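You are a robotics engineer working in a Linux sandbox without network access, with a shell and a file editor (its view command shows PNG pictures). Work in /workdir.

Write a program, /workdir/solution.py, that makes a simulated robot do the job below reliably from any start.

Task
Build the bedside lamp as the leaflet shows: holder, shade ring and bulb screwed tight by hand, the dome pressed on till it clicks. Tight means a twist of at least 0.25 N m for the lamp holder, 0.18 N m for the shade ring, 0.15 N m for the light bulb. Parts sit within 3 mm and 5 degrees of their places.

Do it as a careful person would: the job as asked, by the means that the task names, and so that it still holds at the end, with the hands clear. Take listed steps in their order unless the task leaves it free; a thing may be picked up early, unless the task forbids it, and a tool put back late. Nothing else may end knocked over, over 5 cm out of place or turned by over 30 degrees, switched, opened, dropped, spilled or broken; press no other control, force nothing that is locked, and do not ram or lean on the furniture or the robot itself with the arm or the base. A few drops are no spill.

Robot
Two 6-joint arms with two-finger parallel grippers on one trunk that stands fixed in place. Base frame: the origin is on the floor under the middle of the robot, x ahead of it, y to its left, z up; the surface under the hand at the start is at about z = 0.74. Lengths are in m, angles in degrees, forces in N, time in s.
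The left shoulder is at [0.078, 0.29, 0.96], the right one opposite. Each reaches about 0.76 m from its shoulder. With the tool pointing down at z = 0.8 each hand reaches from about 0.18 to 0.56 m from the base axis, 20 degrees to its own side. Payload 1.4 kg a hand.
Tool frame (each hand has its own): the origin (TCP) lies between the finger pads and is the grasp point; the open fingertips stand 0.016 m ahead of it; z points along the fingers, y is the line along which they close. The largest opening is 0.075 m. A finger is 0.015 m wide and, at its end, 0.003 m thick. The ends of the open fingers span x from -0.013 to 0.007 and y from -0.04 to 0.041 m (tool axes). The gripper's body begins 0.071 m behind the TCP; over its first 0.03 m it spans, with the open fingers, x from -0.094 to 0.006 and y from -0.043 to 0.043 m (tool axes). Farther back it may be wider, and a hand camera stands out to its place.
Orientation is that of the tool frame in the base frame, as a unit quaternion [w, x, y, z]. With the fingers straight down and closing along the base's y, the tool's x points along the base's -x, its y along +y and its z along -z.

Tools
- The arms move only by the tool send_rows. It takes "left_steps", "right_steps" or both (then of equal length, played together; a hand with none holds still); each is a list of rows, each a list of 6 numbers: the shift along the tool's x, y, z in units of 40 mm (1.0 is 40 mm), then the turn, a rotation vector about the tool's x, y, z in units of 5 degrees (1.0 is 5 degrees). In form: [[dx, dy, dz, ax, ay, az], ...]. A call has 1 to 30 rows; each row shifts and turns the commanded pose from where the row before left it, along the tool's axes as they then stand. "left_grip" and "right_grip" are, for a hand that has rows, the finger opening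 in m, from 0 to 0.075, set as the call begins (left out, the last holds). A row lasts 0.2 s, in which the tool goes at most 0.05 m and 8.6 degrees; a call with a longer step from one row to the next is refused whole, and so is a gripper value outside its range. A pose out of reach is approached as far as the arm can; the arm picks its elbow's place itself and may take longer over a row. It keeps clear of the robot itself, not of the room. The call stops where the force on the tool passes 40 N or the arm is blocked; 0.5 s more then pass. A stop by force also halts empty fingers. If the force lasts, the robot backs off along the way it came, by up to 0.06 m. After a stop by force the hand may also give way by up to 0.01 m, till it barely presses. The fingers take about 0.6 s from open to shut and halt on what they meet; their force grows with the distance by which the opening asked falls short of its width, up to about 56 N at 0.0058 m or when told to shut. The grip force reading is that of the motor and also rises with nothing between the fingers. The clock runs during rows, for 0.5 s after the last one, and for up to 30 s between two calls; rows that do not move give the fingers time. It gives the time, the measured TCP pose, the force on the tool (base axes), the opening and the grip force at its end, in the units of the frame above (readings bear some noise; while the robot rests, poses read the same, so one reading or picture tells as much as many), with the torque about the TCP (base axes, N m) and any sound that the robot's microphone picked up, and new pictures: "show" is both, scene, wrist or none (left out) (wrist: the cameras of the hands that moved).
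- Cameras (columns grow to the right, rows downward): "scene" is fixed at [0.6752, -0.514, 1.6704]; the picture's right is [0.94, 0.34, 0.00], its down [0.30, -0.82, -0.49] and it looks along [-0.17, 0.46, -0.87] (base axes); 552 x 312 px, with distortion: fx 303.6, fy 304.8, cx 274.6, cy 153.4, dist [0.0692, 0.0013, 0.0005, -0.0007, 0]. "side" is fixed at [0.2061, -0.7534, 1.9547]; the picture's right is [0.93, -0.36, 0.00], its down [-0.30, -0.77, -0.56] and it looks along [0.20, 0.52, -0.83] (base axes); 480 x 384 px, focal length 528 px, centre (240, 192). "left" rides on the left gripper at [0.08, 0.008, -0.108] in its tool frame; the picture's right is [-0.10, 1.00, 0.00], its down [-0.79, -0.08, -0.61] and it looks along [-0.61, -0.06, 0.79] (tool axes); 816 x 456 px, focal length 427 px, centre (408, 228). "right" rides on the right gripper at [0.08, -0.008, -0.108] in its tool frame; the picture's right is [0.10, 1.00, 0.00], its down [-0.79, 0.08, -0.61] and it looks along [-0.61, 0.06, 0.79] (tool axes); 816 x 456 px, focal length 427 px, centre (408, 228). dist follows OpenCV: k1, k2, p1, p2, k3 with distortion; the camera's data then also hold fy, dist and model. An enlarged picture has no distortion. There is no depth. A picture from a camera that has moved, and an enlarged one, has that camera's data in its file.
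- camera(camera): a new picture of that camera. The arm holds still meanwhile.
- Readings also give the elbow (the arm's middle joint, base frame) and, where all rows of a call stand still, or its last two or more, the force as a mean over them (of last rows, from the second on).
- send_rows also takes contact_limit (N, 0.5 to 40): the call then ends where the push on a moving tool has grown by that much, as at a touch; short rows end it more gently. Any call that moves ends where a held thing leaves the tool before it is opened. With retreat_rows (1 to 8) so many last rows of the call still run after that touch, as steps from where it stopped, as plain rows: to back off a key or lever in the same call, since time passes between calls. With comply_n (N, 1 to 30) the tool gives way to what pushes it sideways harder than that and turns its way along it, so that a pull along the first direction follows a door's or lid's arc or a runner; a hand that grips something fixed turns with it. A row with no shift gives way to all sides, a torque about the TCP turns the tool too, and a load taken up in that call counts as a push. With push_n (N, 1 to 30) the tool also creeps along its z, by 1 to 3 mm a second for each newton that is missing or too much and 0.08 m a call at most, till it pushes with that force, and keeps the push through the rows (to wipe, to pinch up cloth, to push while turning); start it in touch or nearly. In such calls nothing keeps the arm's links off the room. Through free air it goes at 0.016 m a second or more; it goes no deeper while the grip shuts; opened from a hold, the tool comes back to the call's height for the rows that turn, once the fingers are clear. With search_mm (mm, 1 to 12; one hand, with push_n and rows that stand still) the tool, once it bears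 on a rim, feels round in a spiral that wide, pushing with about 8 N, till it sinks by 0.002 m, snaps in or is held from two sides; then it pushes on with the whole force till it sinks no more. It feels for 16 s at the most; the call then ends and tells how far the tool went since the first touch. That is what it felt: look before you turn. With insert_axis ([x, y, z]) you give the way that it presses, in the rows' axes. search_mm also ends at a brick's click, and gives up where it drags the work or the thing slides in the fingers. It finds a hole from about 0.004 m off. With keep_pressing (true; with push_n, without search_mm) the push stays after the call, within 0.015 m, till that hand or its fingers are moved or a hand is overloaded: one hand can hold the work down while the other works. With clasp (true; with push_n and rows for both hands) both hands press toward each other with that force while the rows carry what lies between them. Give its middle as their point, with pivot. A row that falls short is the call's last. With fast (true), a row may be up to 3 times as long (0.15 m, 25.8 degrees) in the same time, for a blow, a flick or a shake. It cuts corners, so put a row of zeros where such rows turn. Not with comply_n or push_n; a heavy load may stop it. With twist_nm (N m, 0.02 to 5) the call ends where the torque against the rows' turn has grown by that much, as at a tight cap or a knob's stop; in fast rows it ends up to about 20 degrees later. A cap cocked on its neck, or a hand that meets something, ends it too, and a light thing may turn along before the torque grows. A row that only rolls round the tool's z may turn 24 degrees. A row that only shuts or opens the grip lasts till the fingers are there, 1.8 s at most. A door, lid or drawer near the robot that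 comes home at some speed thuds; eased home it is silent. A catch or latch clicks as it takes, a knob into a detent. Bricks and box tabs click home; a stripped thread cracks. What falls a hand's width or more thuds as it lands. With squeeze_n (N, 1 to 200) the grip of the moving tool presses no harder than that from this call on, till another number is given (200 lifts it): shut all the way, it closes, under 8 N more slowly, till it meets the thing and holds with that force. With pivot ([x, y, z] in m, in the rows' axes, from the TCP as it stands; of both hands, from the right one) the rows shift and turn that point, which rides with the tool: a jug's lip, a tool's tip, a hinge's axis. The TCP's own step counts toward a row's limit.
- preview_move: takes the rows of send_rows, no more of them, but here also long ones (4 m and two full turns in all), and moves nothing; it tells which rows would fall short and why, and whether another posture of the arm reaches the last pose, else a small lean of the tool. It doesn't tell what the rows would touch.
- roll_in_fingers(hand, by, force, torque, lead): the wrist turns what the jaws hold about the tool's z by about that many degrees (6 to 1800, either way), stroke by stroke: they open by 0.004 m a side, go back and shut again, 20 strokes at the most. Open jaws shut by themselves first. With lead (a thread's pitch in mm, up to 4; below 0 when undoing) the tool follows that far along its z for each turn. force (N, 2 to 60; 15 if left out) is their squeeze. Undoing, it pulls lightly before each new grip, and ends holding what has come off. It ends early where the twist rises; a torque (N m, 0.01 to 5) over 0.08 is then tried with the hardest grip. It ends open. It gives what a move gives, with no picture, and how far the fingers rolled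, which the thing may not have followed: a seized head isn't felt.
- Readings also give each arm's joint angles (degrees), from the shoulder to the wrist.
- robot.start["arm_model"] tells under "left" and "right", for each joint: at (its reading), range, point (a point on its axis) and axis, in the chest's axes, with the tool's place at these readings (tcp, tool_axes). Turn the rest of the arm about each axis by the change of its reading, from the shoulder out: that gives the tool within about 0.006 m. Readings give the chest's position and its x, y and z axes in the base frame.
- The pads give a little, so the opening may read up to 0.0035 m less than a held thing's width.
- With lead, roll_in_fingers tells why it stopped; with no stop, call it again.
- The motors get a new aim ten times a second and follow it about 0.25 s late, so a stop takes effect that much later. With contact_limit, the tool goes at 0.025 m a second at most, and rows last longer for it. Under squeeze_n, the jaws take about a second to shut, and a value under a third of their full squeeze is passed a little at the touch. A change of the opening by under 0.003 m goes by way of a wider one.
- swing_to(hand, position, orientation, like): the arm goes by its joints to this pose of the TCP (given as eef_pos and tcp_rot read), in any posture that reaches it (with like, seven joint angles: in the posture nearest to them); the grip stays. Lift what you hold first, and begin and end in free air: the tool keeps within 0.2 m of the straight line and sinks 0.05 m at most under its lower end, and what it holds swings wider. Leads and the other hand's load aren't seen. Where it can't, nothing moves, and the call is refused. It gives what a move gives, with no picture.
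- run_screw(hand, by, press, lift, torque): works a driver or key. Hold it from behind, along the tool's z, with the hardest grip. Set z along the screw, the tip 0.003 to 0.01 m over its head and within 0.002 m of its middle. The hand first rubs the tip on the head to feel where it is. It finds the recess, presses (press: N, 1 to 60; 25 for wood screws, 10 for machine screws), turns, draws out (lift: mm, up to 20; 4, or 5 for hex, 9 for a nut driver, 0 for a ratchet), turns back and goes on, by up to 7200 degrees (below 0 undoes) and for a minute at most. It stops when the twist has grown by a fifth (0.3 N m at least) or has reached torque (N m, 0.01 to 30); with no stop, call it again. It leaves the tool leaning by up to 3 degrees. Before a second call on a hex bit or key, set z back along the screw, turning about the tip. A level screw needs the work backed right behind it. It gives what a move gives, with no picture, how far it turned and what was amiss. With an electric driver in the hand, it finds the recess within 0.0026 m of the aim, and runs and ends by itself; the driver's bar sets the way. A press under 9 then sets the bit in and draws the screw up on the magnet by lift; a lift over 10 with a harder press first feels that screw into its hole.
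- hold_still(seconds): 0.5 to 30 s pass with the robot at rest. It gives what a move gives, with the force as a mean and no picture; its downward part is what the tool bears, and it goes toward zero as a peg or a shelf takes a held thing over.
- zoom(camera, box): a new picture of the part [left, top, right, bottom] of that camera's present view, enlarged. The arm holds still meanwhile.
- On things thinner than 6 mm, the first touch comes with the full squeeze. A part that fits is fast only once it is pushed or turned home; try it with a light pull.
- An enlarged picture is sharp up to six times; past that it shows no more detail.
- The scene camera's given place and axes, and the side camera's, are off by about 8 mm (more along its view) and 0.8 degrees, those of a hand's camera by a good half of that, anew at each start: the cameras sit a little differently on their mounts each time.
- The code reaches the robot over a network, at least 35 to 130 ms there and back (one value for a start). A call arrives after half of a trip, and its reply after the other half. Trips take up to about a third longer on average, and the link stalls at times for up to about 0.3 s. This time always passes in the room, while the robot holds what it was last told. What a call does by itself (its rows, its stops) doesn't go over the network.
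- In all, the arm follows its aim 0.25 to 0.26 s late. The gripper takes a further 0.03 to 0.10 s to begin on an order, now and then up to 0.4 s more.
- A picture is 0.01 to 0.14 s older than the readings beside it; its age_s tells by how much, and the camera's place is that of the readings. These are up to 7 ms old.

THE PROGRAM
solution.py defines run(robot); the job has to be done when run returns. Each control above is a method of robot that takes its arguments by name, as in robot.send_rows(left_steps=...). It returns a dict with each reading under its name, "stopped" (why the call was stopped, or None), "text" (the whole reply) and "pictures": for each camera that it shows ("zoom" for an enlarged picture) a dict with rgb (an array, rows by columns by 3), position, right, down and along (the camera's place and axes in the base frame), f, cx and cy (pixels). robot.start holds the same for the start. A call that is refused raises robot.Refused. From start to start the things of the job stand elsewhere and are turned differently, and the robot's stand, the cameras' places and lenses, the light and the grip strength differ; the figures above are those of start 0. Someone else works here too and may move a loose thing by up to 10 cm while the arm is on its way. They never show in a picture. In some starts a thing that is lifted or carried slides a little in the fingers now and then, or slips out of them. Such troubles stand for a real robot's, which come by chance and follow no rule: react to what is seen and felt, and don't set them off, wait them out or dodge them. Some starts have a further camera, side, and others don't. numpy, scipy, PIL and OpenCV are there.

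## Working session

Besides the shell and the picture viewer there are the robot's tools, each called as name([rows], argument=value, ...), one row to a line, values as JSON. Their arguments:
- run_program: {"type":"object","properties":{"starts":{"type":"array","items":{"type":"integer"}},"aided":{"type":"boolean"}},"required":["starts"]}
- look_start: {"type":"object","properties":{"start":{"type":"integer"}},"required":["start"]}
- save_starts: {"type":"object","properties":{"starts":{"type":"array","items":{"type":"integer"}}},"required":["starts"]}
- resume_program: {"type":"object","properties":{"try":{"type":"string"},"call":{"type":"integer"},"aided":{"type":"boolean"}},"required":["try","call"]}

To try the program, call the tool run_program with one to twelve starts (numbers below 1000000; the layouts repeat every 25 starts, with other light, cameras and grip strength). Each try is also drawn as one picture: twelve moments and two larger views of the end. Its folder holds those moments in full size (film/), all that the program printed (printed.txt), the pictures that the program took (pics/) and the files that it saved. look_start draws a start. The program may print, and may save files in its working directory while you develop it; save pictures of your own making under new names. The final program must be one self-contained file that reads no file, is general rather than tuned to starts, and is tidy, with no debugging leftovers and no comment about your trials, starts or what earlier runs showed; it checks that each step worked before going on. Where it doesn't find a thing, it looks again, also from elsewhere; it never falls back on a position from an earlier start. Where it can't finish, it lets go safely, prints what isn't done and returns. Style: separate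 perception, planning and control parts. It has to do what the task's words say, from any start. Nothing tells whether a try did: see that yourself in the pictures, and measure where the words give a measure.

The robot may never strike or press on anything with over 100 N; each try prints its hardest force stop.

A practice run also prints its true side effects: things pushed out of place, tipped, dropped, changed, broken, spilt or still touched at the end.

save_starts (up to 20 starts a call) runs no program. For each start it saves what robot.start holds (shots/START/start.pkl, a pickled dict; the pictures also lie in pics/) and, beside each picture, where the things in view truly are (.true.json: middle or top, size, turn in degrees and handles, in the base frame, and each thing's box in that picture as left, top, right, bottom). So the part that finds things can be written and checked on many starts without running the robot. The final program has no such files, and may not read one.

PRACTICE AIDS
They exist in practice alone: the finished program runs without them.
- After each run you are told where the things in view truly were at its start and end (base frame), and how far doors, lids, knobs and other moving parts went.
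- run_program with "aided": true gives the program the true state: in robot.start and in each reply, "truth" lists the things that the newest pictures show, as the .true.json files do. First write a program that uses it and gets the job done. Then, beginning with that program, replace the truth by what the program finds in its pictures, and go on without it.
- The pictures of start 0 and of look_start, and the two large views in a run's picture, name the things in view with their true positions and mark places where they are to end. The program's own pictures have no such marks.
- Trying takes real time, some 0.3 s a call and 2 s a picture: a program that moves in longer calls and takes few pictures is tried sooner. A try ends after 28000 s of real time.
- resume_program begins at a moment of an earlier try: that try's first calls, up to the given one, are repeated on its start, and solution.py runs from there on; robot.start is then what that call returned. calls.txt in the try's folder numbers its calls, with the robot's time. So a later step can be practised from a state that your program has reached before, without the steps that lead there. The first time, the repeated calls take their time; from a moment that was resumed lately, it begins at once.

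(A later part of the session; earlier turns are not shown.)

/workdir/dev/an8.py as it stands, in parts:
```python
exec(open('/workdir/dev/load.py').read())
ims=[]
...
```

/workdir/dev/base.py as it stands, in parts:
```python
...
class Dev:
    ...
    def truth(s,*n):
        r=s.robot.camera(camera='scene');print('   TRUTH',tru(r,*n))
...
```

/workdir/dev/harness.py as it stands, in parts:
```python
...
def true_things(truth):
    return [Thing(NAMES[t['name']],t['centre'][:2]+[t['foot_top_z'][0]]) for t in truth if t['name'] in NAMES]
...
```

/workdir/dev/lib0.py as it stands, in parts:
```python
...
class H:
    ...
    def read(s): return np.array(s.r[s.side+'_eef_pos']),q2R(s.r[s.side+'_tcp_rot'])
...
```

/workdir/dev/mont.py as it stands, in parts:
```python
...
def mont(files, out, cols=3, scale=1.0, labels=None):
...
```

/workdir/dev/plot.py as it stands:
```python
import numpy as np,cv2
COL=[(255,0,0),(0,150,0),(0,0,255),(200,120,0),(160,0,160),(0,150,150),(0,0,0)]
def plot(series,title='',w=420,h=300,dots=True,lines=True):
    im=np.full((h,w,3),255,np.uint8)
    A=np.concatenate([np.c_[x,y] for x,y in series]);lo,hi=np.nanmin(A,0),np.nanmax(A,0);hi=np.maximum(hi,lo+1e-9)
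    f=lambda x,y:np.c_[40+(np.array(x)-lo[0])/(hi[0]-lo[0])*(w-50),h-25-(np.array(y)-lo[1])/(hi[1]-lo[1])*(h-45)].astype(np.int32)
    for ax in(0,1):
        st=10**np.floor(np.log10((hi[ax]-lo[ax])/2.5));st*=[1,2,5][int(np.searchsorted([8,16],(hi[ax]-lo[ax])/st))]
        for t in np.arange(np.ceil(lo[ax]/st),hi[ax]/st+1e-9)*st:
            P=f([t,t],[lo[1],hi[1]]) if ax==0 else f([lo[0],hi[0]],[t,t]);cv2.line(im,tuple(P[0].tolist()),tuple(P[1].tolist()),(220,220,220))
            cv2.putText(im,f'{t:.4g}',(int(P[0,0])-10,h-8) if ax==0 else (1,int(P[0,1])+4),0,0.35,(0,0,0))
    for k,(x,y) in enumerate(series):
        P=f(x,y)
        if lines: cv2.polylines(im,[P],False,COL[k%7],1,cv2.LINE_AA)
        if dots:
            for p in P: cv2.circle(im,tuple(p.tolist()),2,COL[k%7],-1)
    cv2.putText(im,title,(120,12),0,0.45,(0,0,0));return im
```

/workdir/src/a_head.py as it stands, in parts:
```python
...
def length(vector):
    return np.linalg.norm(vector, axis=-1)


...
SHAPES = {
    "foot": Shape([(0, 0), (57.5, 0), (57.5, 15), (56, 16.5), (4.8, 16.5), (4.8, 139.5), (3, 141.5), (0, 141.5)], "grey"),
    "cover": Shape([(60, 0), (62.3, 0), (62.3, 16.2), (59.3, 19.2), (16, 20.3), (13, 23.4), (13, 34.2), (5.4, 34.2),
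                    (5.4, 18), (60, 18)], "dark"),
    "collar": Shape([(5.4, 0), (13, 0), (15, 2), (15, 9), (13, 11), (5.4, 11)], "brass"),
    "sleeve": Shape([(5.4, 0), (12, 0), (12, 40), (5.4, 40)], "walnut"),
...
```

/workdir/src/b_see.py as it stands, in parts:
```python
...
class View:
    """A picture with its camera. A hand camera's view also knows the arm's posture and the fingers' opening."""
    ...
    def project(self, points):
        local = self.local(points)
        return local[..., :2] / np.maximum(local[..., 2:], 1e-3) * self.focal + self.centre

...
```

```bash
cd /workdir; cat src/c_plan.py src/d_move.py
```

```text
# ======================================================================================
# Planning
# ======================================================================================

class Grasp:
    """The tool's pose in a thing's own frame; any turn of it about the thing's axis does as well."""

    def __init__(self, position, rotation, width, cost=0.0):
        self.position, self.rotation, self.width, self.cost = position, rotation, width, cost

    @staticmethod
    def of(held, width):
        """The grasp that a thing is in, from where it lies in the tool's frame."""
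        return Grasp(-held.position @ held.axes, held.axes.T, width)

    @property
    def opening(self):
        return min(self.width + 22 * MM, OPEN)

    def held(self, thing):
        return thing.moved(np.zeros(3), UP).within(self.position, self.rotation)

    def poses(self, thing, spins):
        spin = thing.axes @ turn(np.multiply.outer(spins, UP))
        return thing.position + spin @ self.position, spin @ self.rotation


# Where the fingers pinch each part: the height on it and its width there, and the spot of the pads (tool x and z), in mm.
PINCHES = {"foot": (105, 9.6, -3, 2), "cover": (31.5, 26, 2, 10), "collar": (9.5, 30, 2, 10), "sleeve": (28, 24, 0, 6),
           "bead": (12.5, 40, 1, 8), "spacer": (9.5, 44, 2, 10), "holder": (32, 37.4, -2, 3), "ring": (10, 50, 1, 9),
           "bulb": (53.7, 45, -2, 3), "dome": (71.5, 14.2, 2, 10)}
SPINS = np.arange(0, 360, 12) * DEG


def grasps_for(name, pitches):
    """Grasps of a part, leaning by each of the pitches (degrees, the best first)."""
    grasps = []
    for rank, pitch in enumerate(pitches):
        if name == "shade":
            for sign in (1, -1):
                rotation = turn([-sign * 22 * DEG, 0, 0]) @ tool_axes(0.0, pitch * DEG)
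                grasps.append(Grasp(np.array([0, sign * 65.2, 30.5]) * MM - rotation @ [0, 0, 6 * MM], rotation, 2.5 * MM, rank))
        else:
            height, width, x, z = np.array(PINCHES[name]) * MM
            rotation = tool_axes(0.0, pitch * DEG)
            grasps.append(Grasp(UP * height - rotation @ [x, 0, z], rotation, width, rank))
    return grasps


def grid(xs, ys, zs):
    return np.stack(np.meshgrid(xs, ys, zs), -1).reshape(-1, 3)


ROBOT_STAND = np.vstack([grid([0.16], np.arange(-0.42, 0.43, 0.015), [0.8, 0.82, 0.84, 0.86]),
                         grid([0.04, 0.08, 0.12], np.arange(-0.42, 0.43, 0.02), [0.86]),
                         grid([-0.01], [-0.03, 0.03], np.arange(0.88, 1.4, 0.03))])


def arm_balls(points):
    """Middles of balls, 45 mm in radius, that cover an arm from its base to its wrist."""
    share = np.linspace(0, 1, 6)[:, None]
    links = [points[..., k, None, :] * (1 - share) + points[..., k + 1, None, :] * share for k in (1, 2)]
    return np.concatenate([points[..., :1, :]] + links + [points[..., 4:, :]], -2)


def outskirts(things, bases):
    """A wall that leans outward round the ground taken by the things: what lies beyond has not been seen."""
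    ring = np.array([heading(angle) for angle in np.arange(0, 360, 30) * DEG])
    ground = np.vstack([thing.position + ring * thing.shape.radius for thing in things] + [base + ring * 0.3 for base in bases])
    corners = ground[ConvexHull(ground[:, :2]).vertices] * [1, 1, 0]
    wall = []
    for a, b in zip(corners, np.roll(corners, -1, 0)):
        outward = unit(np.cross(b - a, UP))
        for height in np.arange(0.02, 0.29, 0.025) if outward[0] > 0.2 else ():
            wall.append(np.linspace(a, b, int(length(b - a) / 0.025) + 2) + outward * (0.03 + 0.7 * height) + UP * (TABLE + height))
    return np.vstack(wall)


class Space:
    """The room that one arm has among the things, the robot's stand and the other arm."""

    def __init__(self, rig, things, fixed, other_frames):
        self.rig = rig
        tcp, tool, points, _ = other_frames
        other_hand = grid(np.linspace(-0.095, 0.1, 7), [-0.065, 0, 0.065], [-0.17, -0.13, -0.1, -0.07])
        other_hand = np.vstack([other_hand[(other_hand[:, 0] < 0.01) | (other_hand[:, 1] == 0)], grid([-0.02, 0.008], [-0.045, 0, 0.045], [-0.03, 0.016])])
        self.points = np.vstack([thing.cloud for thing in things] + [ROBOT_STAND, fixed, other_hand @ tool.T + tcp])
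        self.high_points = self.points[self.points[:, 2] > TABLE + 0.045][::2]
        self.other_balls = arm_balls(points)

    def clearance(self, joints, opening, held=None, table=True):
        """The least gap round the arm, its hand and what it holds, for each row of joint readings; 40 mm at the most."""
        gaps = []
        fingers = np.vstack([(block.corners + [0, opening / 2, 0]) * [1, sign, 1] for block in FINGER for sign in (1, -1)])
        corners = np.vstack([fingers, PALM.corners, CAMERA.corners] + ([] if held is None else [held.cloud]))
        for tcp, tool, points, _ in zip(*self.rig.frames(np.atleast_2d(joints))):
            balls = arm_balls(points)
            own = np.vstack([self.points, balls[:3] + unit(tcp - balls[:3]) * 0.045]) - tcp
            own = own[length(own) < 0.22] @ tool
            gap = [0.04, length(balls[:, None] - self.other_balls).min() - 0.1, length(balls[-4:, None] - self.high_points).min() - 0.045]
            near = [block.distance(own) for block in (PALM, WRIST, CAMERA)] + [block.distance(from_pad(own, opening)) for block in FINGER]
            near += [block.distance((self.other_balls - tcp) @ tool) - 0.055 for block in (PALM, WRIST, CAMERA)]
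            if held is not None:
                near.append(held.shape.distance((own - held.position) @ held.axes))
            if table:
                near.append(tcp[2] + corners @ tool[2] - TABLE)
            else:
                near.append(tcp[2] + CAMERA.corners @ tool[2] - TABLE)
            gaps.append(min(min(gap), np.concatenate(near).min()))
        return np.array(gaps)

    def leg_is_free(self, a, b, opening, held, ends):
        """Whether a straight joint-space leg keeps its distance; next to the route's ends less is asked."""
        tcp, tool = self.rig.frames(np.linspace(a, b, 5))[:2]
        sweep = length(np.diff(tcp, axis=0)).sum() + 0.1 * length(turn_vector(tool[0].T @ tool[-1]))
        joints = np.linspace(a, b, int(sweep / 0.015) + 2)
        tcp = self.rig.frames(joints)[0]
        needed = np.min([np.full(len(tcp), 0.018)] + [gap - 2 * MM + 0.15 * length(tcp - end) for end, gap in ends], 0)
        order = np.argsort(np.arange(len(joints)) % 4, kind="stable")
        return all(self.clearance(joints[k], opening, held)[0] >= needed[k] for k in order)

    def route(self, start, goal, opening, held=None):
        """Joint readings to pass through on a free way from start to goal."""
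        ends = [(self.rig.frames(q)[0], min(self.clearance(q, opening, held)[0], 0.018)) for q in (start, goal)]
        nodes = [start, goal]
        for joints in (start, goal, (start + goal) / 2):
            tcp, tool = self.rig.frames(joints)[:2]
            back = unit((self.rig.base - tcp) * [1, 1, 0])
            for up, inward, tip in ((0.05, 0, 0), (0.1, 0, 0), (0.05, 0.08, 0), (0.12, 0.1, 0), (0.1, 0.03, 20), (0.17, 0.05, 25), (0.25, 0.1, 40)):
                via, room = self.rig.solve(tcp + UP * up + back * inward, turn(np.cross(UP, back) * tip * DEG) @ tool, joints)
                if room > 1 * DEG:
                    nodes.append(via)
        nodes += [np.array([angle, *folded]) for angle in np.linspace(start[0], goal[0], 3)
                  for folded in np.array([[-5, 110, 50, 90, 0], [0, 85, 50, 90, 0]]) * DEG]
        nodes = np.array(nodes)
        cost = length((nodes[:, None] - nodes) * [1, 1, 1, 0.6, 0.4, 0.3]) + 0.1
        checked = set()
        while True:
            way = cheapest_way(cost)
            if way is None:
                raise Trouble("the %s arm has no free way" % self.rig.side)
            for leg in zip(way, way[1:]):
                if leg not in checked and not self.leg_is_free(*nodes[list(leg)], opening, held, ends):
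                    cost[leg] = np.inf
                    break
                checked.add(leg)
            else:
                return nodes[way[1:]]

    def choose(self, grasp, stops, opening, carrying, spins=SPINS, needed=3 * MM, taste=None):
        """The best turn of a grasp about the thing's axis, for the thing at each of the stops in turn.

        Gives (merit, spin, joint readings at the stops), or None.
        """
        solved = [self.rig.solve(*grasp.poses(stop, spins)) for stop in stops]
        joints, room = np.stack([s[0] for s in solved], 1), np.min([s[1] for s in solved], 0)
        merit = np.minimum(room / (12 * DEG), 1) * 3 - length(joints[:, 0, 4:] - [90 * DEG, 0]) - grasp.cost
        merit = merit if taste is None else merit + taste(joints)
        best = None
        for k in sorted(np.flatnonzero(room > 2 * DEG), key=lambda k: -merit[k]):
            if best and merit[k] + 4 < best[0]:
                break
            gap = self.clearance(joints[k], opening, grasp.held(stops[0]) if carrying else None, table=False).min()
            score = merit[k] + 4 * min(gap / 0.015, 1)
            if gap > needed and (best is None or score > best[0]):
                best = score, spins[k], joints[k]
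        return best


def cheapest_way(cost):
    """The nodes on the cheapest way from node 0 to node 1, or None."""
    total, before = cost[0].copy(), np.zeros(len(cost), int)
    for _ in range(4):
        through = total[:, None] + cost
        better = through.min(0) < total
        total, before = np.where(better, through.min(0), total), np.where(better, through.argmin(0), before)
    if np.isinf(total[1]):
        return None
    way = [1]
    while way[0]:
        way.insert(0, int(before[way[0]]))
    return way


# ======================================================================================
# Control
# ======================================================================================

class Hand:
    """Moves one arm. Each joint stops short of its aim by a friction band, so aims are set that much ahead."""

    BACKLASH = 0.15 * DEG
    JERKINESS = np.array([0.12, 0.14, 0.17, 0.11, 0.11, 0.08]) * DEG

    def __init__(self, robot, rig):
        self.robot, self.rig, self.side = robot, rig, rig.side
        self.band = np.array([0.36, 1.0, 0.9, 1.05, 0.52, 0.44]) * DEG
        self.lead, self.slack = np.zeros(6), 0.0
        self.held = None
        self.joints = self.aim = rig.chain.measured(robot.start, self.side)
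        self.note(robot.start)

    @property
    def posture(self):
        return np.array([self.joints, np.concatenate([[self.slack], (self.aim - self.joints)[1:] / self.band[1:]])])

    @property
    def sag(self):
        """How far a load or a contact holds each joint back, beyond its friction."""
        return self.aim - self.joints - self.lead

    @property
    def pose(self):
        return self.rig.tool(self.posture)

    def note(self, reply):
        joints = self.rig.chain.measured(reply, self.side)
        self.slack = np.clip(self.slack + (joints - self.joints)[0] / self.BACKLASH, -1, 1)
        self.joints, self.reply = joints, reply
        self.opening = reply[self.side + "_finger_gap"]
        self.force = np.array(reply[self.side + "_wrist_force"])

    def rows(self, aims):
        """Rows that lead through the aims, each short enough, and the aims that they end at."""
        while True:
            position, rotation = self.rig.chain.pose(aims)
            back = inverse(rotation[:-1])
            shifts, turns = apply(back, np.diff(position, axis=0)), turn_vector(back @ rotation[1:])
            long = np.flatnonzero((length(shifts) > 0.045) | (length(turns) > 8 * DEG))
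            if not len(long):
                return np.hstack([shifts / 0.04, turns / (5 * DEG)]), aims[1:]
            aims = np.insert(aims, long + 1, (aims[long] + aims[long + 1]) / 2, 0)

    def send(self, rows, **options):
        if "grip" in options:
            options[self.side + "_grip"] = float(options.pop("grip"))
        reply = self.robot.send_rows(**{self.side + "_steps": np.asarray(rows, float).tolist()}, **options)
        self.note(reply)
        if reply["stopped"]:
            self.aim, self.lead = self.joints, np.zeros(6)
        return reply["stopped"]

    def follow(self, path, rest=2, **options):
        """Drives the joints through a list of readings. Gives the reason if it was stopped."""
        path = np.vstack([self.joints, path])
        steps = np.diff(path, axis=0)
        lead, aims = self.lead, [self.joints + self.lead]
        for k, step in enumerate(steps):
            lead = np.where(np.abs(step) > 1e-5, np.sign(step) * self.band, lead)
            if k == 0 and np.abs(lead - self.lead).max() > 0.3 * DEG:
                aims.append(path[0] + 0.85 * lead + 0.15 * self.lead)
            aims.append(path[k + 1] + lead)
        sag = self.sag
        stopped = self.play(np.array(aims[1:] + aims[-1:] * rest) + sag, **options)
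        if not stopped:
            driven, way = np.abs(steps).max(0) > 1e-5, np.sign(lead)
            excess = (self.aim - self.joints - sag - lead) * way
            turned = driven & (way * self.lead < -0.7 * self.band) & (np.abs(steps).sum(0) < 8 * DEG) & (np.abs(excess) < 0.6 * DEG)
            self.band = np.clip(self.band + 0.08 * excess * turned, 0.2 * DEG, 1.6 * DEG)
            self.lead = np.where(driven, way * (self.band + 0.4 * np.clip(excess, -0.2 * DEG, 0.2 * DEG)), lead)
        return stopped

    def play(self, aims, **options):
        """Sends the arm's aim through a list of joint angles."""
        rows, aims = self.rows(np.vstack([self.aim, aims]))
        for first in range(0, len(rows), 30):
            stopped = self.send(rows[first:first + 30], **options)
            if stopped:
                return stopped
        self.aim = aims[-1]
        return None

    def relax(self):
        """Takes back the strain that a load or a contact has built up."""
        self.play(np.linspace(self.aim, self.joints, 4)[1:])
        self.lead = np.clip(self.aim - self.joints, -self.band, self.band)

    def readings_for(self, joints):
        """The readings at which the links stand at these play-free angles, coming from where they are."""
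        play = self.rig.errors[Rig.PLAY]
        links = np.vstack([self.joints + self.posture[1] * play, joints])
        taken, readings = self.posture[1], []
        for link, step in zip(links[1:], np.diff(links, axis=0)):
            taken = np.where(np.abs(step) > 0.02 * DEG, np.sign(step), taken)
            readings.append(link - taken * play)
        return np.array(readings)

    def travel(self, way, **options):
        """Moves briskly along straight joint-space legs, easing in and out."""
        way = np.vstack([self.joints, way])
        fine = np.vstack([np.linspace(a, b, 20, endpoint=False) for a, b in zip(way, way[1:])] + [way[-1]])
        position, rotation = self.rig.chain.pose(fine)
        effort = np.maximum(length(np.diff(position, axis=0)) / 0.03, length(turn_vector(inverse(rotation[:-1]) @ rotation[1:])) / (6.5 * DEG))
        effort = np.concatenate([[0], np.cumsum(effort)])
        share = np.linspace(0, 1, int(1.25 * effort[-1]) + 4)[1:]
        marks = effort[-1] * (share - 0.1 * np.sin(2 * np.pi * share))
        return self.follow(self.readings_for(np.stack([np.interp(marks, effort, column) for column in fine.T], 1)), **options)

    def slide(self, position, rotation=None, pace=6 * MM, **options):
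        """Moves the tool along a straight line, a pace per row."""
        here, now = self.pose
        twist = turn_vector((now if rotation is None else rotation) @ now.T)
        share = np.linspace(0, 1, int(max(length(position - here) / pace, length(twist) / (3 * DEG))) + 2)[1:, None]
        joints, room = self.rig.solve(here + share * (position - here), turn(share * twist) @ now, self.joints)
        if room.min() < 0:
            raise Trouble("a pose is out of the %s arm's reach" % self.side)
        return self.follow(self.readings_for(joints), **options)

    def settle(self, position, rotation, point=np.zeros(3), across=0.5 * MM, upright=1.0 * MM, turned=0.7 * DEG, tries=8):
        """Nudges a point of the tool to where this pose has it, each time with the joints that promise most."""
        weight = 1 / np.array([across, across, upright] + [turned] * 3)
        choices = (np.arange(1, 64)[:, None] >> np.arange(6) & 1).astype(float)
        for attempt in range(tries + 1):
            here, now = self.pose
            spot = here + now @ point
            miss = weight * np.concatenate([position + rotation @ point - spot, turn_vector(rotation @ now.T)])
            if max(length(miss[:2]), abs(miss[2]), length(miss[3:])) < 1 or attempt == tries:
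                break
            points, axes = self.rig.frames(self.joints)[2:]
            effect = weight[:, None] * np.hstack([np.cross(axes, spot - points), axes]).T
            effects = effect * choices[:, None]
            steps = np.linalg.solve(inverse(effects) @ effects + np.eye(6) / (3 * DEG) ** 2, (miss @ effects)[..., None])[..., 0]
            noise = (length(effect.T) * self.JERKINESS) ** 2 * np.where(steps * self.lead < 0, 2, 1) * choices
            step = steps[(length(miss - steps @ effect.T) ** 2 + noise.sum(1)).argmin()]
            taken = self.posture[1]
            self.follow([self.joints + step - np.where(step != 0, np.sign(step) - taken, 0) * self.rig.errors[Rig.PLAY]], rest=1)
        return length(miss)

    def grip(self, opening, squeeze=200, rows=1):
        return self.send(np.zeros((rows, 6)), grip=opening, squeeze_n=squeeze)

    def look(self, box=None):
        """A picture from the hand camera, or an enlarged part of it."""
        if box is None:
            picture = self.robot.camera(camera=self.side)["pictures"][self.side]
        else:
            picture = self.robot.zoom(camera=self.side, box=box)["pictures"]["zoom"]
        return View(picture, self.rig, self.posture, self.opening)
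```

```bash
cd /workdir; cat dev/harness.py dev/base.py dev/exp.py dev/load.py dev/mont.py
```

```text
# dev only
import pickle, time, sys
sys.path.insert(0,'/workdir/dev')
np.set_printoptions(linewidth=200,suppress=True,precision=1)
NAMES={'lamp foot':'foot','foot cover':'cover','brass collar':'collar','wooden sleeve':'sleeve','green bead':'bead','dark spacer':'spacer','lamp holder':'holder','lamp shade':'shade','shade ring':'ring','light bulb':'bulb','opal dome':'dome','bulb stand':'stand'}
def true_things(truth):
    return [Thing(NAMES[t['name']],t['centre'][:2]+[t['foot_top_z'][0]]) for t in truth if t['name'] in NAMES]
def show(view,things,name=None,gamma=0.6,others=()):
    im=(255*(view.rgb/255)**gamma).astype(np.uint8)
    for t in things:
        P,N=view.outline(t,[o for o in list(things)+list(others) if o is not t],spacing=4)
        for u in view.project(P).round().astype(int): im[u[1],u[0]]=(255,0,0)
    if name: cv2.imwrite(name,im[...,::-1])
    return im
def short(r,side):
    return f"t {r['clock']} F {r[side+'_wrist_force']} M {r[side+'_wrist_torque']} gap {r[side+'_finger_gap']} gf {r[side+'_grip_force']} stop {r['stopped']} "+' | '.join(l for l in r['text'].split('\n') if not l.startswith(('left_','right_','chest','clock','left joints','right joints','truth')))[:400]
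def tru(r,*names):
    return '; '.join(f"{NAMES.get(t['name'])} {np.array(t['centre'][:2]+[t['foot_top_z'][0]])*1000} tilt {t['tilt']} yaw {t['yaw']}" for t in r.get('truth',[]) if NAMES.get(t['name']) in names)
def aim_pose(rig,target,reach,height,swing,tip):
    out=bearing(target-rig.base);p=rig.base+heading(out)*reach;p[2]=height
    d=target-p
    return p,tool_axes(out+swing,max(0,np.arctan2(length(d[:2])+0.08,height+0.1-TABLE)-28*DEG+tip))
def parkq(h): return np.array([50 if h.side=='left' else -50,-5,110,50,90,0])*DEG
FING=None
class Dev:
    def __init__(s,robot):
        s.robot=robot;s.n=0
        if 'arm_model' not in robot.start:
            s.__dict__.update(pickle.load(open(STATE,'rb')));s.robot=robot
            for h in s.hands: h.robot=robot
            return
        s.T=true_things(robot.start['truth']);s.things=[t.moved(t.position) for t in s.T]
        s.rigs=[Rig(robot.start,x) for x in SIDES];s.hands=[Hand(robot,r) for r in s.rigs];s.cal=Calibration(s.rigs)
        s.wall=outskirts(s.things,[r.base for r in s.rigs]);s.stack=[]
        for h in s.hands: h.travel([parkq(h)])
        for h in s.hands:
            rig=h.rig;mid=np.mean([t.position for t in s.things],0);sg=1 if h.side=='left' else -1
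            views=[]
            for dy,reach,height,swing,tip in((.2,.22,.97,0,0),(.05,.28,.95,-25,-10),(0,.3,.96,35,-20),(-.1,.3,.97,0,15),(0,.33,.94,10,-30),(.1,.25,.97,-10,-5)):
                p,R=aim_pose(rig,mid+[0,sg*dy,0],reach,height,swing*sg*DEG,tip*DEG);q,room=rig.solve(p,R)
                if room<0: continue
                h.travel([q],rest=4,grip=OPEN);views.append(h.look())
                if FING is not None:
                    FING.append((h.side,views[-1].rgb,h.opening,h.posture))
                    if len(views)<4:
                        for g in(.04,.008): h.grip(g,rows=3);FING.append((h.side,h.look().rgb,h.opening,h.posture))
            h.travel([parkq(h)],grip=OPEN);find_fingers(rig,views)
            for k,v in enumerate(views):
                v.refresh()
                if k<2: align_view(v,s.things)
                s.learn(v,10*MM,6*MM)
            print(h.side,rig.errors[:6]/DEG,rig.errors[12:18]*1000)
        s.L,s.R=s.hands
    def save(s,name):
        d=dict(s.__dict__);d.pop('robot')
        for h in s.hands: h.robot=None
        import types;m=sys.modules.setdefault(Thing.__module__,types.ModuleType('m'));m.__dict__.update({k:v for k,v in globals().items() if isinstance(v,type)})
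        pickle.dump(d,open(name,'wb'))
        for h in s.hands: h.robot=s.robot
    def get(s,n): return [t for t in s.things if t.name==n and t not in s.stack][0]
    def others(s,*no): return [t for t in s.things if t not in no]
    def learn(s,v,spread=4*MM,slack=3*MM):
        for t in s.things:
            if t in s.stack[1:]: continue
            f=Fit([v],t,spread,slack,s.others(t))
            if f.count>25 and f.support>0.5: s.cal.add(v,t,f)
        s.cal.solve(5);v.refresh()
    def space(s,h,*no):
        o=s.hands[h.side=='left'];return Space(h.rig,s.others(*no),s.wall,o.rig.frames(o.joints))
    def goto(s,h,q,**k): 
        r=h.travel(s.space(h).route(h.joints,q,max(h.opening,k.get('grip',0)),h.held),**k)
        if r: print('travel stopped',r)
    def truth(s,*n):
        r=s.robot.camera(camera='scene');print('   TRUTH',tru(r,*n))
    def offset(s,a,b,z):
        T=true_things(s.robot.camera(camera='scene')['truth']);B=[t for t in T if t.name==b][0];A=min([t for t in T if t.name==a],key=lambda t:length(t.position-B.at(z)))
        return A.position-B.at(z)
    def snap(s,v,things,tag):
        s.n+=1;show(v,things,f'v{s.n:02d}_{tag}.png')
    def pick(s,h,t,pitches,stops=None,squeeze=30,lift=True):
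        best=None
        for g in grasps_for(t.name,pitches):
            c=s.space(h,t).choose(g,[t,t.moved(t.position+UP*.04)],g.opening,False)
            d=(0,) if stops is None else s.space(h,t,*s.stack).choose(g,stops,g.opening,False)
            if c and d and(best is None or c[0]+d[0]>best[0]): best=c[0]+d[0],g,c
        _,g,(_,spin,qs)=best
        p,R=g.poses(t,spin);back=unit(UP-R[:,2]*.6)
        s.goto(h,h.rig.solve(p+back*.055,R,qs[0])[0],grip=g.opening,rest=3)
        v=h.look();s.learn(v);f=Fit([v],t,[3*MM,3*MM,.2*MM],3*MM,s.others(t));print('PICK',t.name,h.side,'rank',g.cost,'q',qs[0]/DEG,'local',(f.thing.position-t.position)*1000,'sup',round(f.support,2))
        p,R=g.poses(f.thing,spin)
        h.slide(p+back*.008,R);h.slide(p+UP*MM,R,pace=3*MM);m=h.settle(p,R,across=1*MM,upright=.6*MM,turned=1.2*DEG)
        v=h.look();f2=Fit([v],f.thing,[1*MM,1*MM,1*MM],2*MM,s.others(t));print('  at',(h.pose[0]-p)*1000,'refit',(f2.thing.position-f.thing.position)*1000,short(h.reply,h.side));s.snap(v,[f2.thing],t.name+'_at')
        h.grip(0,squeeze,rows=1);h.grip(0,squeeze,rows=2);print('  shut',short(h.reply,h.side))
        held=f.thing.within(*h.pose)
        if t.name!='shade': held.position[1]-=held.at(PINCHES[t.name][0]*MM)[1]
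        s.things.remove(t);h.held=held;h.width=g.width
        if not lift: return g
        up=h.pose[0]+UP*.035
        for k in range(3):
            h.slide(up,R,rest=3);print('  up',(h.pose[0]-up)*1000,'strain',h.sag/DEG,short(h.reply,h.side))
            if length(h.pose[0]-up)<.005: break
        s.inhand(h)
        return g
    def inhand(s,h):
        v=h.look();f=Fit([v],h.held.carried(*h.pose),2*MM,3*MM,tilt=4*DEG);n=f.thing.within(*h.pose)
        print('  inhand',(n.middle-h.held.middle)*1000,np.cross(h.held.axis,n.axis)/DEG,'sup',round(f.support,2),f.count,'room',f.thing.position*1000,f.thing.axis[:2]/DEG);s.snap(v,[f.thing],h.held.name+'_held');h.held=n
        return v
    def put(s,h,where):
        t=h.held.moved(where,UP);g=Grasp.of(h.held,h.width)
        _,spin,qs=s.space(h).choose(g,[t,t.moved(where+UP*.04)],g.opening,True)
        p,R=g.poses(t,spin);s.goto(h,qs[1]);h.slide(p+UP*.015,R);h.slide(p+UP*.006,R);print('  low',(h.pose[0]-p)*1000,h.sag/DEG);h.slide(p,R,pace=1.5*MM);print('  dn',(h.pose[0]-p)*1000,short(h.reply,h.side));h.relax()
        print('PUT',t.name,(h.pose[0]-p)*1000,short(h.reply,h.side))
        t=h.held.carried(*h.pose);t=t.moved([*t.position[:2],TABLE],UP);h.grip(g.opening,rows=2);h.held=None
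        h.slide(p+unit(UP*.5-R[:,2])*.06,R,rest=3);s.things.append(t);v=h.look();s.learn(v);s.snap(v,[t],t.name+'_put');print('  ->',t.position*1000);s.truth(t.name)
        return t
    def thread(s,h,seat):
        foot=s.stack[0];t=h.held;top=foot.shape.height;g=Grasp.of(t,h.width)
        at=lambda z:t.moved(foot.at(z),UP)
        _,spin,qs=s.space(h,*s.stack).choose(g,[at(seat),at(top+.025)],g.opening,False)
        s.goto(h,qs[1],rest=3);v=s.inhand(h);g=Grasp.of(h.held,h.width)
        def pose(z):
            R=h.pose[1];R=turn_onto(R@h.held.axis,UP)@R
            return foot.at(z)-R@h.held.position,R
        f=Fit([v],foot,[2*MM,2*MM,.3*MM],3*MM,s.others(foot)+[h.held.carried(*h.pose)]);print('THREAD',t.name,qs[0]/DEG,'foot',(f.thing.position-foot.position)*1000,round(f.support,2),f.count);s.snap(v,[f.thing],'stem')
        entry=top-(.018 if t.name=='cover' else 0)
        p,R=pose(entry+.006);h.slide(p,R);p,R=pose(entry+.003);h.settle(p,R,h.held.position)
        off=s.offset(t.name,'foot',entry+.003)+h.pose[0]-p;print('  hover',(h.pose[0]-p)*1000,'true off',off*1000,short(h.reply,h.side))
        p,R=pose(entry+.0015);h.settle(p-off,R,h.held.position)
        for z in [entry-.004,entry-.012]+list(np.linspace(entry-.012,seat+.002,int(max(0,entry-.012-seat)/.03)+2)[1:]):
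            if z<seat: continue
            p,R=pose(z);p=p-off;r=h.slide(p,R,pace=3*MM if z>entry-.015 else 6*MM);print('  z',round(z*1000),(h.pose[0]-p)*1000,short(h.reply,h.side))
            if h.pose[0][2]-p[2]>.008: raise Trouble('stuck')
        s.truth('foot',t.name)
        h.grip(g.opening,rows=2);h.held=None;n=at(seat);s.things.append(n);s.stack.append(n)
        h.slide(p+unit(UP*.2-R[:,2])*.05,R,rest=3);v=h.look();s.learn(v);s.snap(v,s.stack,'done');s.truth('foot',t.name)
FING=[]
def run(robot):
    d=Dev(robot);L,R=d.L,d.R
    pickle.dump((FING,{k:v for k,v in robot.start.items()}),open('fing.pkl','wb'))
    f=d.get('foot');h=min(d.hands,key=lambda h:length(h.rig.base-f.position))
    d.pick(h,f,(45,55,62,70),squeeze=200,lift=False);p0,R0=h.pose
    print('R',length((f.position-h.rig.base)[:2])*1000)
    for k in range(9):
        p,R=h.rig.chain.pose(h.aim);q,ok=h.rig.chain.solve(p+UP*.012-.003*unit((p-h.rig.base)*[1,1,0]),turn(-R[:,1]*0.9*DEG)@R,h.aim)
        r=h.play(np.linspace(h.aim,q,3)[1:]);print(k,ok,(h.pose[0]-p0)*1000,(h.aim-h.joints)/DEG,h.force,r and r[:60])
        if r: break
    d.truth('foot')
import glob
for f in sorted(glob.glob('/workdir/src/*.py'))+['/workdir/dev/harness.py']: exec(compile(open(f).read(),f,'exec'))
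from mont import mont
from plot import plot
from truth import truth
import sys, numpy as np
from PIL import Image, ImageDraw
def mont(files, out, cols=3, scale=1.0, labels=None):
    ims=[Image.open(f).convert('RGB') if isinstance(f,str) else Image.fromarray(f) for f in files]
    ims=[i.resize((int(i.width*scale),int(i.height*scale)),Image.LANCZOS) if scale!=1 else i for i in ims]
    w=max(i.width for i in ims);h=max(i.height for i in ims)
    rows=(len(ims)+cols-1)//cols
    M=Image.new('RGB',(w*cols,h*rows))
    for k,i in enumerate(ims):
        M.paste(i,((k%cols)*w,(k//cols)*h))
        l=labels[k] if labels else (files[k][-28:] if isinstance(files[k],str) else str(k))
        ImageDraw.Draw(M).text(((k%cols)*w+3,(k//cols)*h+3),str(l),fill=(255,255,0))
    M.save(out)
if __name__=='__main__':
    mont(sys.argv[4:],sys.argv[1],int(sys.argv[2]),float(sys.argv[3]))
```

```bash
cd /workdir; ls runs | tail -30; ls shots/0 shots/0/pics; cat dev/truth.py; cat dev/lay.py; ls view
```

```text
005_start1
005_start10
005_start11
005_start12
005_start2
005_start3
005_start4
005_start5
005_start6
005_start7
005_start8
005_start9
006_start0
007_start0
008_start0
009_start12
009_start6
010_start0
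011_start0
012_start0
012_start6
013_start6
014_start1
015_start6
016_start0
017_start6
018_start6
019_start11
019_start20
019_start4
shots/0:
pics
start.pkl

shots/0/pics:
000_left.json
000_left.png
000_left.true.json
000_right.json
000_right.png
000_right.true.json
000_scene.json
000_scene.png
000_scene.true.json
000_side.json
000_side.png
000_side.true.json
import json,numpy as np
def truth(s):
    T={}
    for c in ['scene','side','left','right']:
        for t in json.load(open(f'/workdir/shots/{s}/pics/000_{c}.true.json'))['things']:
            T[(t['name'],tuple(t['centre']))]=t
    return list(T.values())
import sys; sys.path.insert(0,'/workdir/dev')
from vis import *
from truth import truth
from mont import mont
import pickle
ims=[]
for s in range(25):
    d=pickle.load(open(f'/workdir/shots/{s}/start.pkl','rb'))
    v=View(d['pictures']['side'])
    xs=np.arange(0.9,0.0,-0.003);ys=np.arange(0.55,-0.65,-0.003)
    X=np.stack(np.broadcast_arrays(xs[:,None],ys[None],0.74),-1);u=v.project(X).astype(np.float32)
    im=cv2.remap((255*(v.rgb/255)**0.6).astype(np.uint8),u[...,0],u[...,1],1)
    px=lambda x,y:(int((0.55-y)/0.003),int((0.9-x)/0.003))
    T=truth(s);o=[]
    for t in T:
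        if t['name'] not in SH: continue
        c=t['centre'];cv2.circle(im,px(*c[:2]),int(SH[t['name']].radius/0.003),(255,0,0) if t['name']=='lamp foot' else (0,0,255) if t['name']=='foot cover' else (255,255,0),1)
        if t['name'] in('lamp holder','shade ring','light bulb','lamp shade','opal dome'):o.append((t['name'][-5:],round(float(np.hypot(c[0]-0.06,c[1]+0.3)),2)))
    cv2.circle(im,px(0.06,-0.3),int(0.42/0.003),(0,255,0),1);cv2.circle(im,px(0.06,0.3),int(0.55/0.003),(0,255,255),1)
    ims.append(im)
    import json
    print(s,len(T),len(json.load(open(f'/workdir/shots/{s}/pics/000_scene.true.json'))['things']),' '.join(f'{a}{b}' for a,b in sorted(o)))
mont(ims,'/workdir/view/a.png',5,1.0)
a.png
```

View /workdir/start0/pics/000_scene.png

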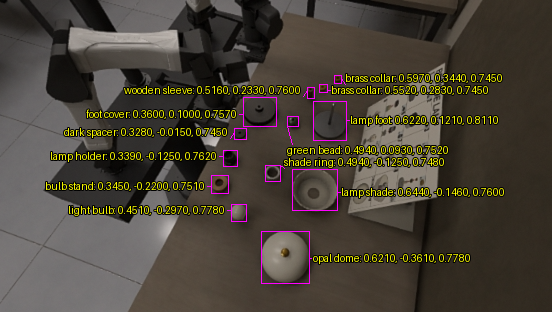

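View /workdir/start0/pics/000_right.png

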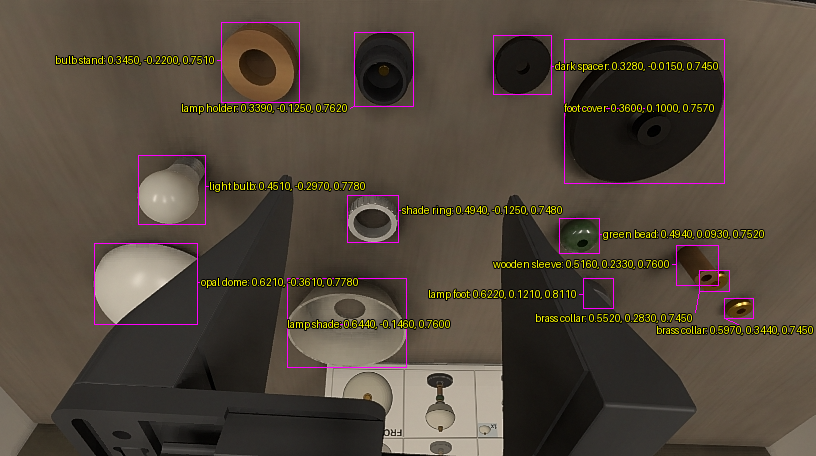

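```bash
cd /workdir; cat > dev/lay2.py <<'E'
exec(open('/workdir/dev/load.py').read())
ims=[]
S=0.003
for s in range(25):
    d=pickle.load(open(f'/workdir/shots/{s}/start.pkl','rb'))
    v=View(d['pictures']['side']) if 'side' in d['pictures'] else View(d['pictures']['scene'])
    xs=np.arange(0.82,0.1,-S);ys=np.arange(0.5,-0.55,-S)
    X=np.stack(np.broadcast_arrays(xs[:,None],ys[None],0.74),-1);u=v.project(X).astype(np.float32)
    im=cv2.remap((255*(v.rgb/255)**0.5).astype(np.uint8),u[...,0],u[...,1],1)
    px=lambda x,y:(int((0.5-y)/S),int((0.82-x)/S))
    T=true_things(truth(s));o=[]
    for t in T:
        c=t.position;cv2.circle(im,px(*c[:2]),int(t.shape.radius/S),(255,0,0) if t.name=='foot' else (0,0,255) if t.name=='cover' else (0,255,0) if t.name in('holder','ring','bulb','dome','shade') else (255,0,255) if t.name=='stand' else (255,255,0),1)
    cv2.circle(im,px(0.06,-0.3),int(0.38/S),(0,255,0),1);cv2.circle(im,px(0.06,0.3),int(0.38/S),(0,255,255),1)
    ims.append(im)
    print(s,' '.join(f"{t.name[:3]}:{length(t.position[:2]-[.06,.3])*100:.0f}/{length(t.position[:2]-[.06,-.3])*100:.0f}" for t in sorted(T,key=lambda t:list(SHAPES).index(t.name)) if t.name!='stand'))
mont(ims,'/workdir/view/a.png',5,1.0)
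print(d['arm_model']['right']['range'])
E
rm -f view/a.png; OMP_NUM_THREADS=1 python dev/lay2.py
```

```text
0 foo:59/70 cov:36/50 col:49/76 col:54/84 sle:46/70 bea:48/59 spa:41/39 hol:51/33 sha:73/60 rin:61/47 bul:71/39 dom:87/56
1 foo:65/58 cov:39/42 col:51/74 col:50/55 sle:31/63 bea:57/45 spa:39/76 hol:51/34 sha:72/48 rin:64/35 bul:73/26 dom:85/42
2 foo:62/60 cov:30/54 col:47/70 col:33/75 sle:44/64 bea:46/54 spa:38/35 hol:52/36 sha:71/51 rin:47/28 bul:74/30 dom:86/47
3 foo:63/50 cov:42/39 col:45/71 col:32/52 sle:28/58 bea:42/58 spa:50/56 hol:60/33 sha:81/49 rin:67/31 bul:54/21 dom:80/31
4 foo:70/66 cov:42/54 col:55/52 col:60/83 sle:47/70 bea:59/71 spa:69/48 hol:61/34 sha:91/62 rin:77/45 bul:69/29 dom:87/45
5 foo:54/46 cov:43/59 col:68/81 col:60/63 sle:58/79 bea:72/63 spa:41/69 hol:61/33 sha:82/59 rin:74/39 bul:66/43 dom:90/46
6 foo:61/62 cov:46/50 col:44/68 col:41/36 sle:53/75 bea:29/59 spa:66/57 hol:54/37 sha:74/51 rin:62/33 bul:63/24 dom:85/44
7 foo:61/61 cov:45/51 col:51/64 col:46/84 sle:27/61 bea:54/83 spa:34/45 hol:57/39 sha:75/57 rin:66/40 bul:53/30 dom:73/31
8 foo:72/61 cov:40/55 col:63/70 col:48/36 sle:65/50 bea:47/73 spa:55/64 hol:58/41 sha:86/55 rin:67/43 bul:64/28 dom:92/42
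9 foo:68/53 cov:52/66 col:55/44 col:44/55 sle:50/76 bea:38/66 spa:51/53 hol:62/34 sha:90/63 rin:79/44 bul:68/30 dom:94/50
10 foo:62/49 cov:37/56 col:52/77 col:54/63 sle:47/69 bea:67/77 spa:67/68 hol:60/34 sha:83/58 rin:70/42 bul:82/35 dom:95/52
11 foo:72/71 cov:68/85 col:41/73 col:41/80 sle:54/69 bea:54/56 spa:45/54 hol:60/49 sha:87/68 rin:69/50 bul:63/37 dom:79/45
12 foo:65/46 cov:43/43 col:28/54 col:42/60 sle:55/55 bea:69/60 spa:57/69 hol:51/32 sha:91/60 rin:79/43 bul:73/31 dom:92/44
13 foo:62/57 cov:64/85 col:49/47 col:62/72 sle:45/67 bea:50/59 spa:47/74 hol:62/39 sha:85/65 rin:70/48 bul:78/47 dom:86/46
14 foo:55/45 cov:47/31 col:23/64 col:49/61 sle:42/63 bea:69/54 spa:51/73 hol:58/27 sha:82/51 rin:63/35 bul:64/23 dom:88/38
15 foo:49/68 cov:33/38 col:50/45 col:53/59 sle:39/71 bea:30/52 spa:40/44 hol:47/28 sha:60/39 rin:71/32 bul:54/23 dom:86/38
16 foo:64/70 cov:46/79 col:36/57 col:51/52 sle:41/44 bea:33/62 spa:56/75 hol:58/49 sha:75/60 rin:66/43 bul:71/30 dom:89/51
17 foo:50/52 cov:31/48 col:34/70 col:57/64 sle:39/70 bea:29/38 spa:46/37 hol:57/42 sha:74/67 rin:68/49 bul:77/47 dom:93/66
18 foo:42/62 cov:54/48 col:29/52 col:52/73 sle:58/64 bea:70/79 spa:57/82 hol:59/34 sha:87/57 rin:69/48 bul:70/32 dom:84/41
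19 foo:65/56 cov:34/50 col:53/40 col:56/80 sle:43/59 bea:53/60 spa:51/49 hol:61/38 sha:90/60 rin:71/45 bul:71/25 dom:84/43
20 foo:52/30 cov:37/42 col:48/68 col:53/58 sle:47/60 bea:58/55 spa:31/56 hol:62/25 sha:90/54 rin:78/37 bul:69/24 dom:95/42
21 foo:70/59 cov:49/43 col:40/51 col:35/53 sle:46/66 bea:59/60 spa:54/63 hol:69/37 sha:95/62 rin:78/38 bul:83/33 dom:98/50
22 foo:58/49 cov:39/55 col:45/33 col:66/66 sle:54/68 bea:29/64 spa:74/60 hol:61/37 sha:82/57 rin:57/28 bul:77/36 dom:92/46
23 foo:50/52 cov:50/78 col:33/57 col:59/67 sle:59/73 bea:27/68 spa:44/40 hol:57/32 sha:78/55 rin:62/43 bul:70/28 dom:89/48
24 foo:54/41 cov:62/83 col:65/61 col:60/67 sle:68/56 bea:42/54 spa:46/66 hol:65/35 sha:89/62 rin:73/46 bul:85/42 dom:94/51
[[-148.0, 173.0], [-88.0, 118.0], [0.0, 0.0], [2.0, 175.0], [-88.0, 88.0], [2.0, 178.0], [-118.0, 118.0]]
```

View /workdir/view/a.png

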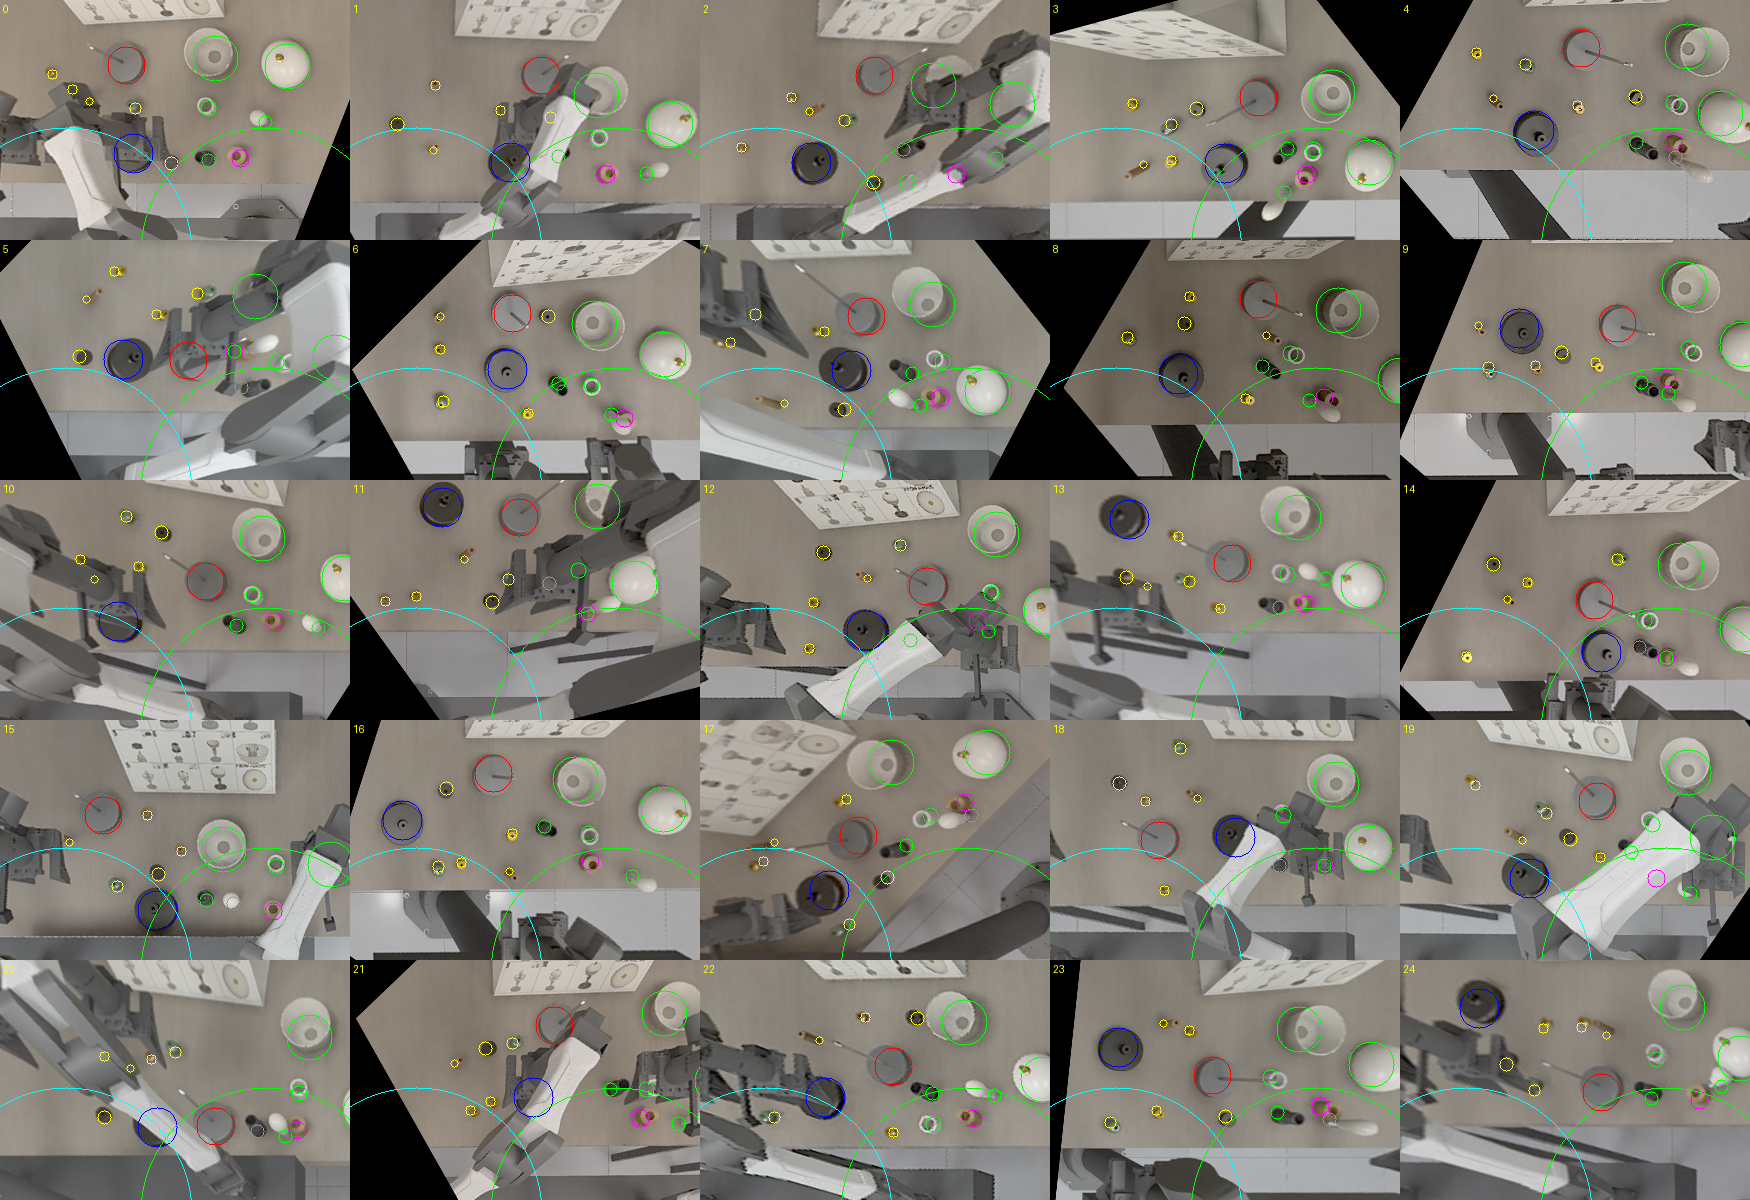

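```bash
cd /workdir; cat > dev/f2.py <<'E'
exec(open('/workdir/dev/load.py').read())
ims=[]
for s,side in((20,'right'),(11,'left')):
    F,st=pickle.load(open(f'/workdir/runs/019_start{s}/fing.pkl','rb'))
    print([(f[0][0],round(f[2]*1000,1)) for f in F])
    X=np.array([f[1] for f in F if f[0]==side and f[2]>.07])
    m=np.median(X,0)
    im=(255*(m/255)**0.5).astype(np.uint8)[150:456,130:720]
    ims.append(cv2.resize(im,None,fx=2,fy=2,interpolation=cv2.INTER_CUBIC))
mont(ims,'/workdir/view/a.png',1,1.0)
E
rm -f view/a.png; OMP_NUM_THREADS=1 python dev/f2.py
```

```text
[('l', 74.9), ('l', 39.9), ('l', 7.9), ('l', 74.7), ('l', 39.3), ('l', 7.2), ('l', 74.8), ('l', 39.8), ('l', 7.4), ('l', 74.5), ('l', 74.5), ('l', 74.5), ('r', 74.9), ('r', 39.8), ('r', 7.9), ('r', 75.4), ('r', 40.2), ('r', 8.1), ('r', 74.8), ('r', 40.0), ('r', 7.7), ('r', 74.7), ('r', 74.7), ('r', 74.7)]
[('l', 74.9), ('l', 39.8), ('l', 7.7), ('l', 74.9), ('l', 40.2), ('l', 8.1), ('l', 75.1), ('l', 39.9), ('l', 7.9), ('l', 74.9), ('l', 74.9), ('l', 74.9), ('r', 74.9), ('r', 39.9), ('r', 7.8), ('r', 74.5), ('r', 39.8), ('r', 7.7), ('r', 74.8), ('r', 39.3), ('r', 7.4), ('r', 75.1), ('r', 75.1), ('r', 75.1)]
```

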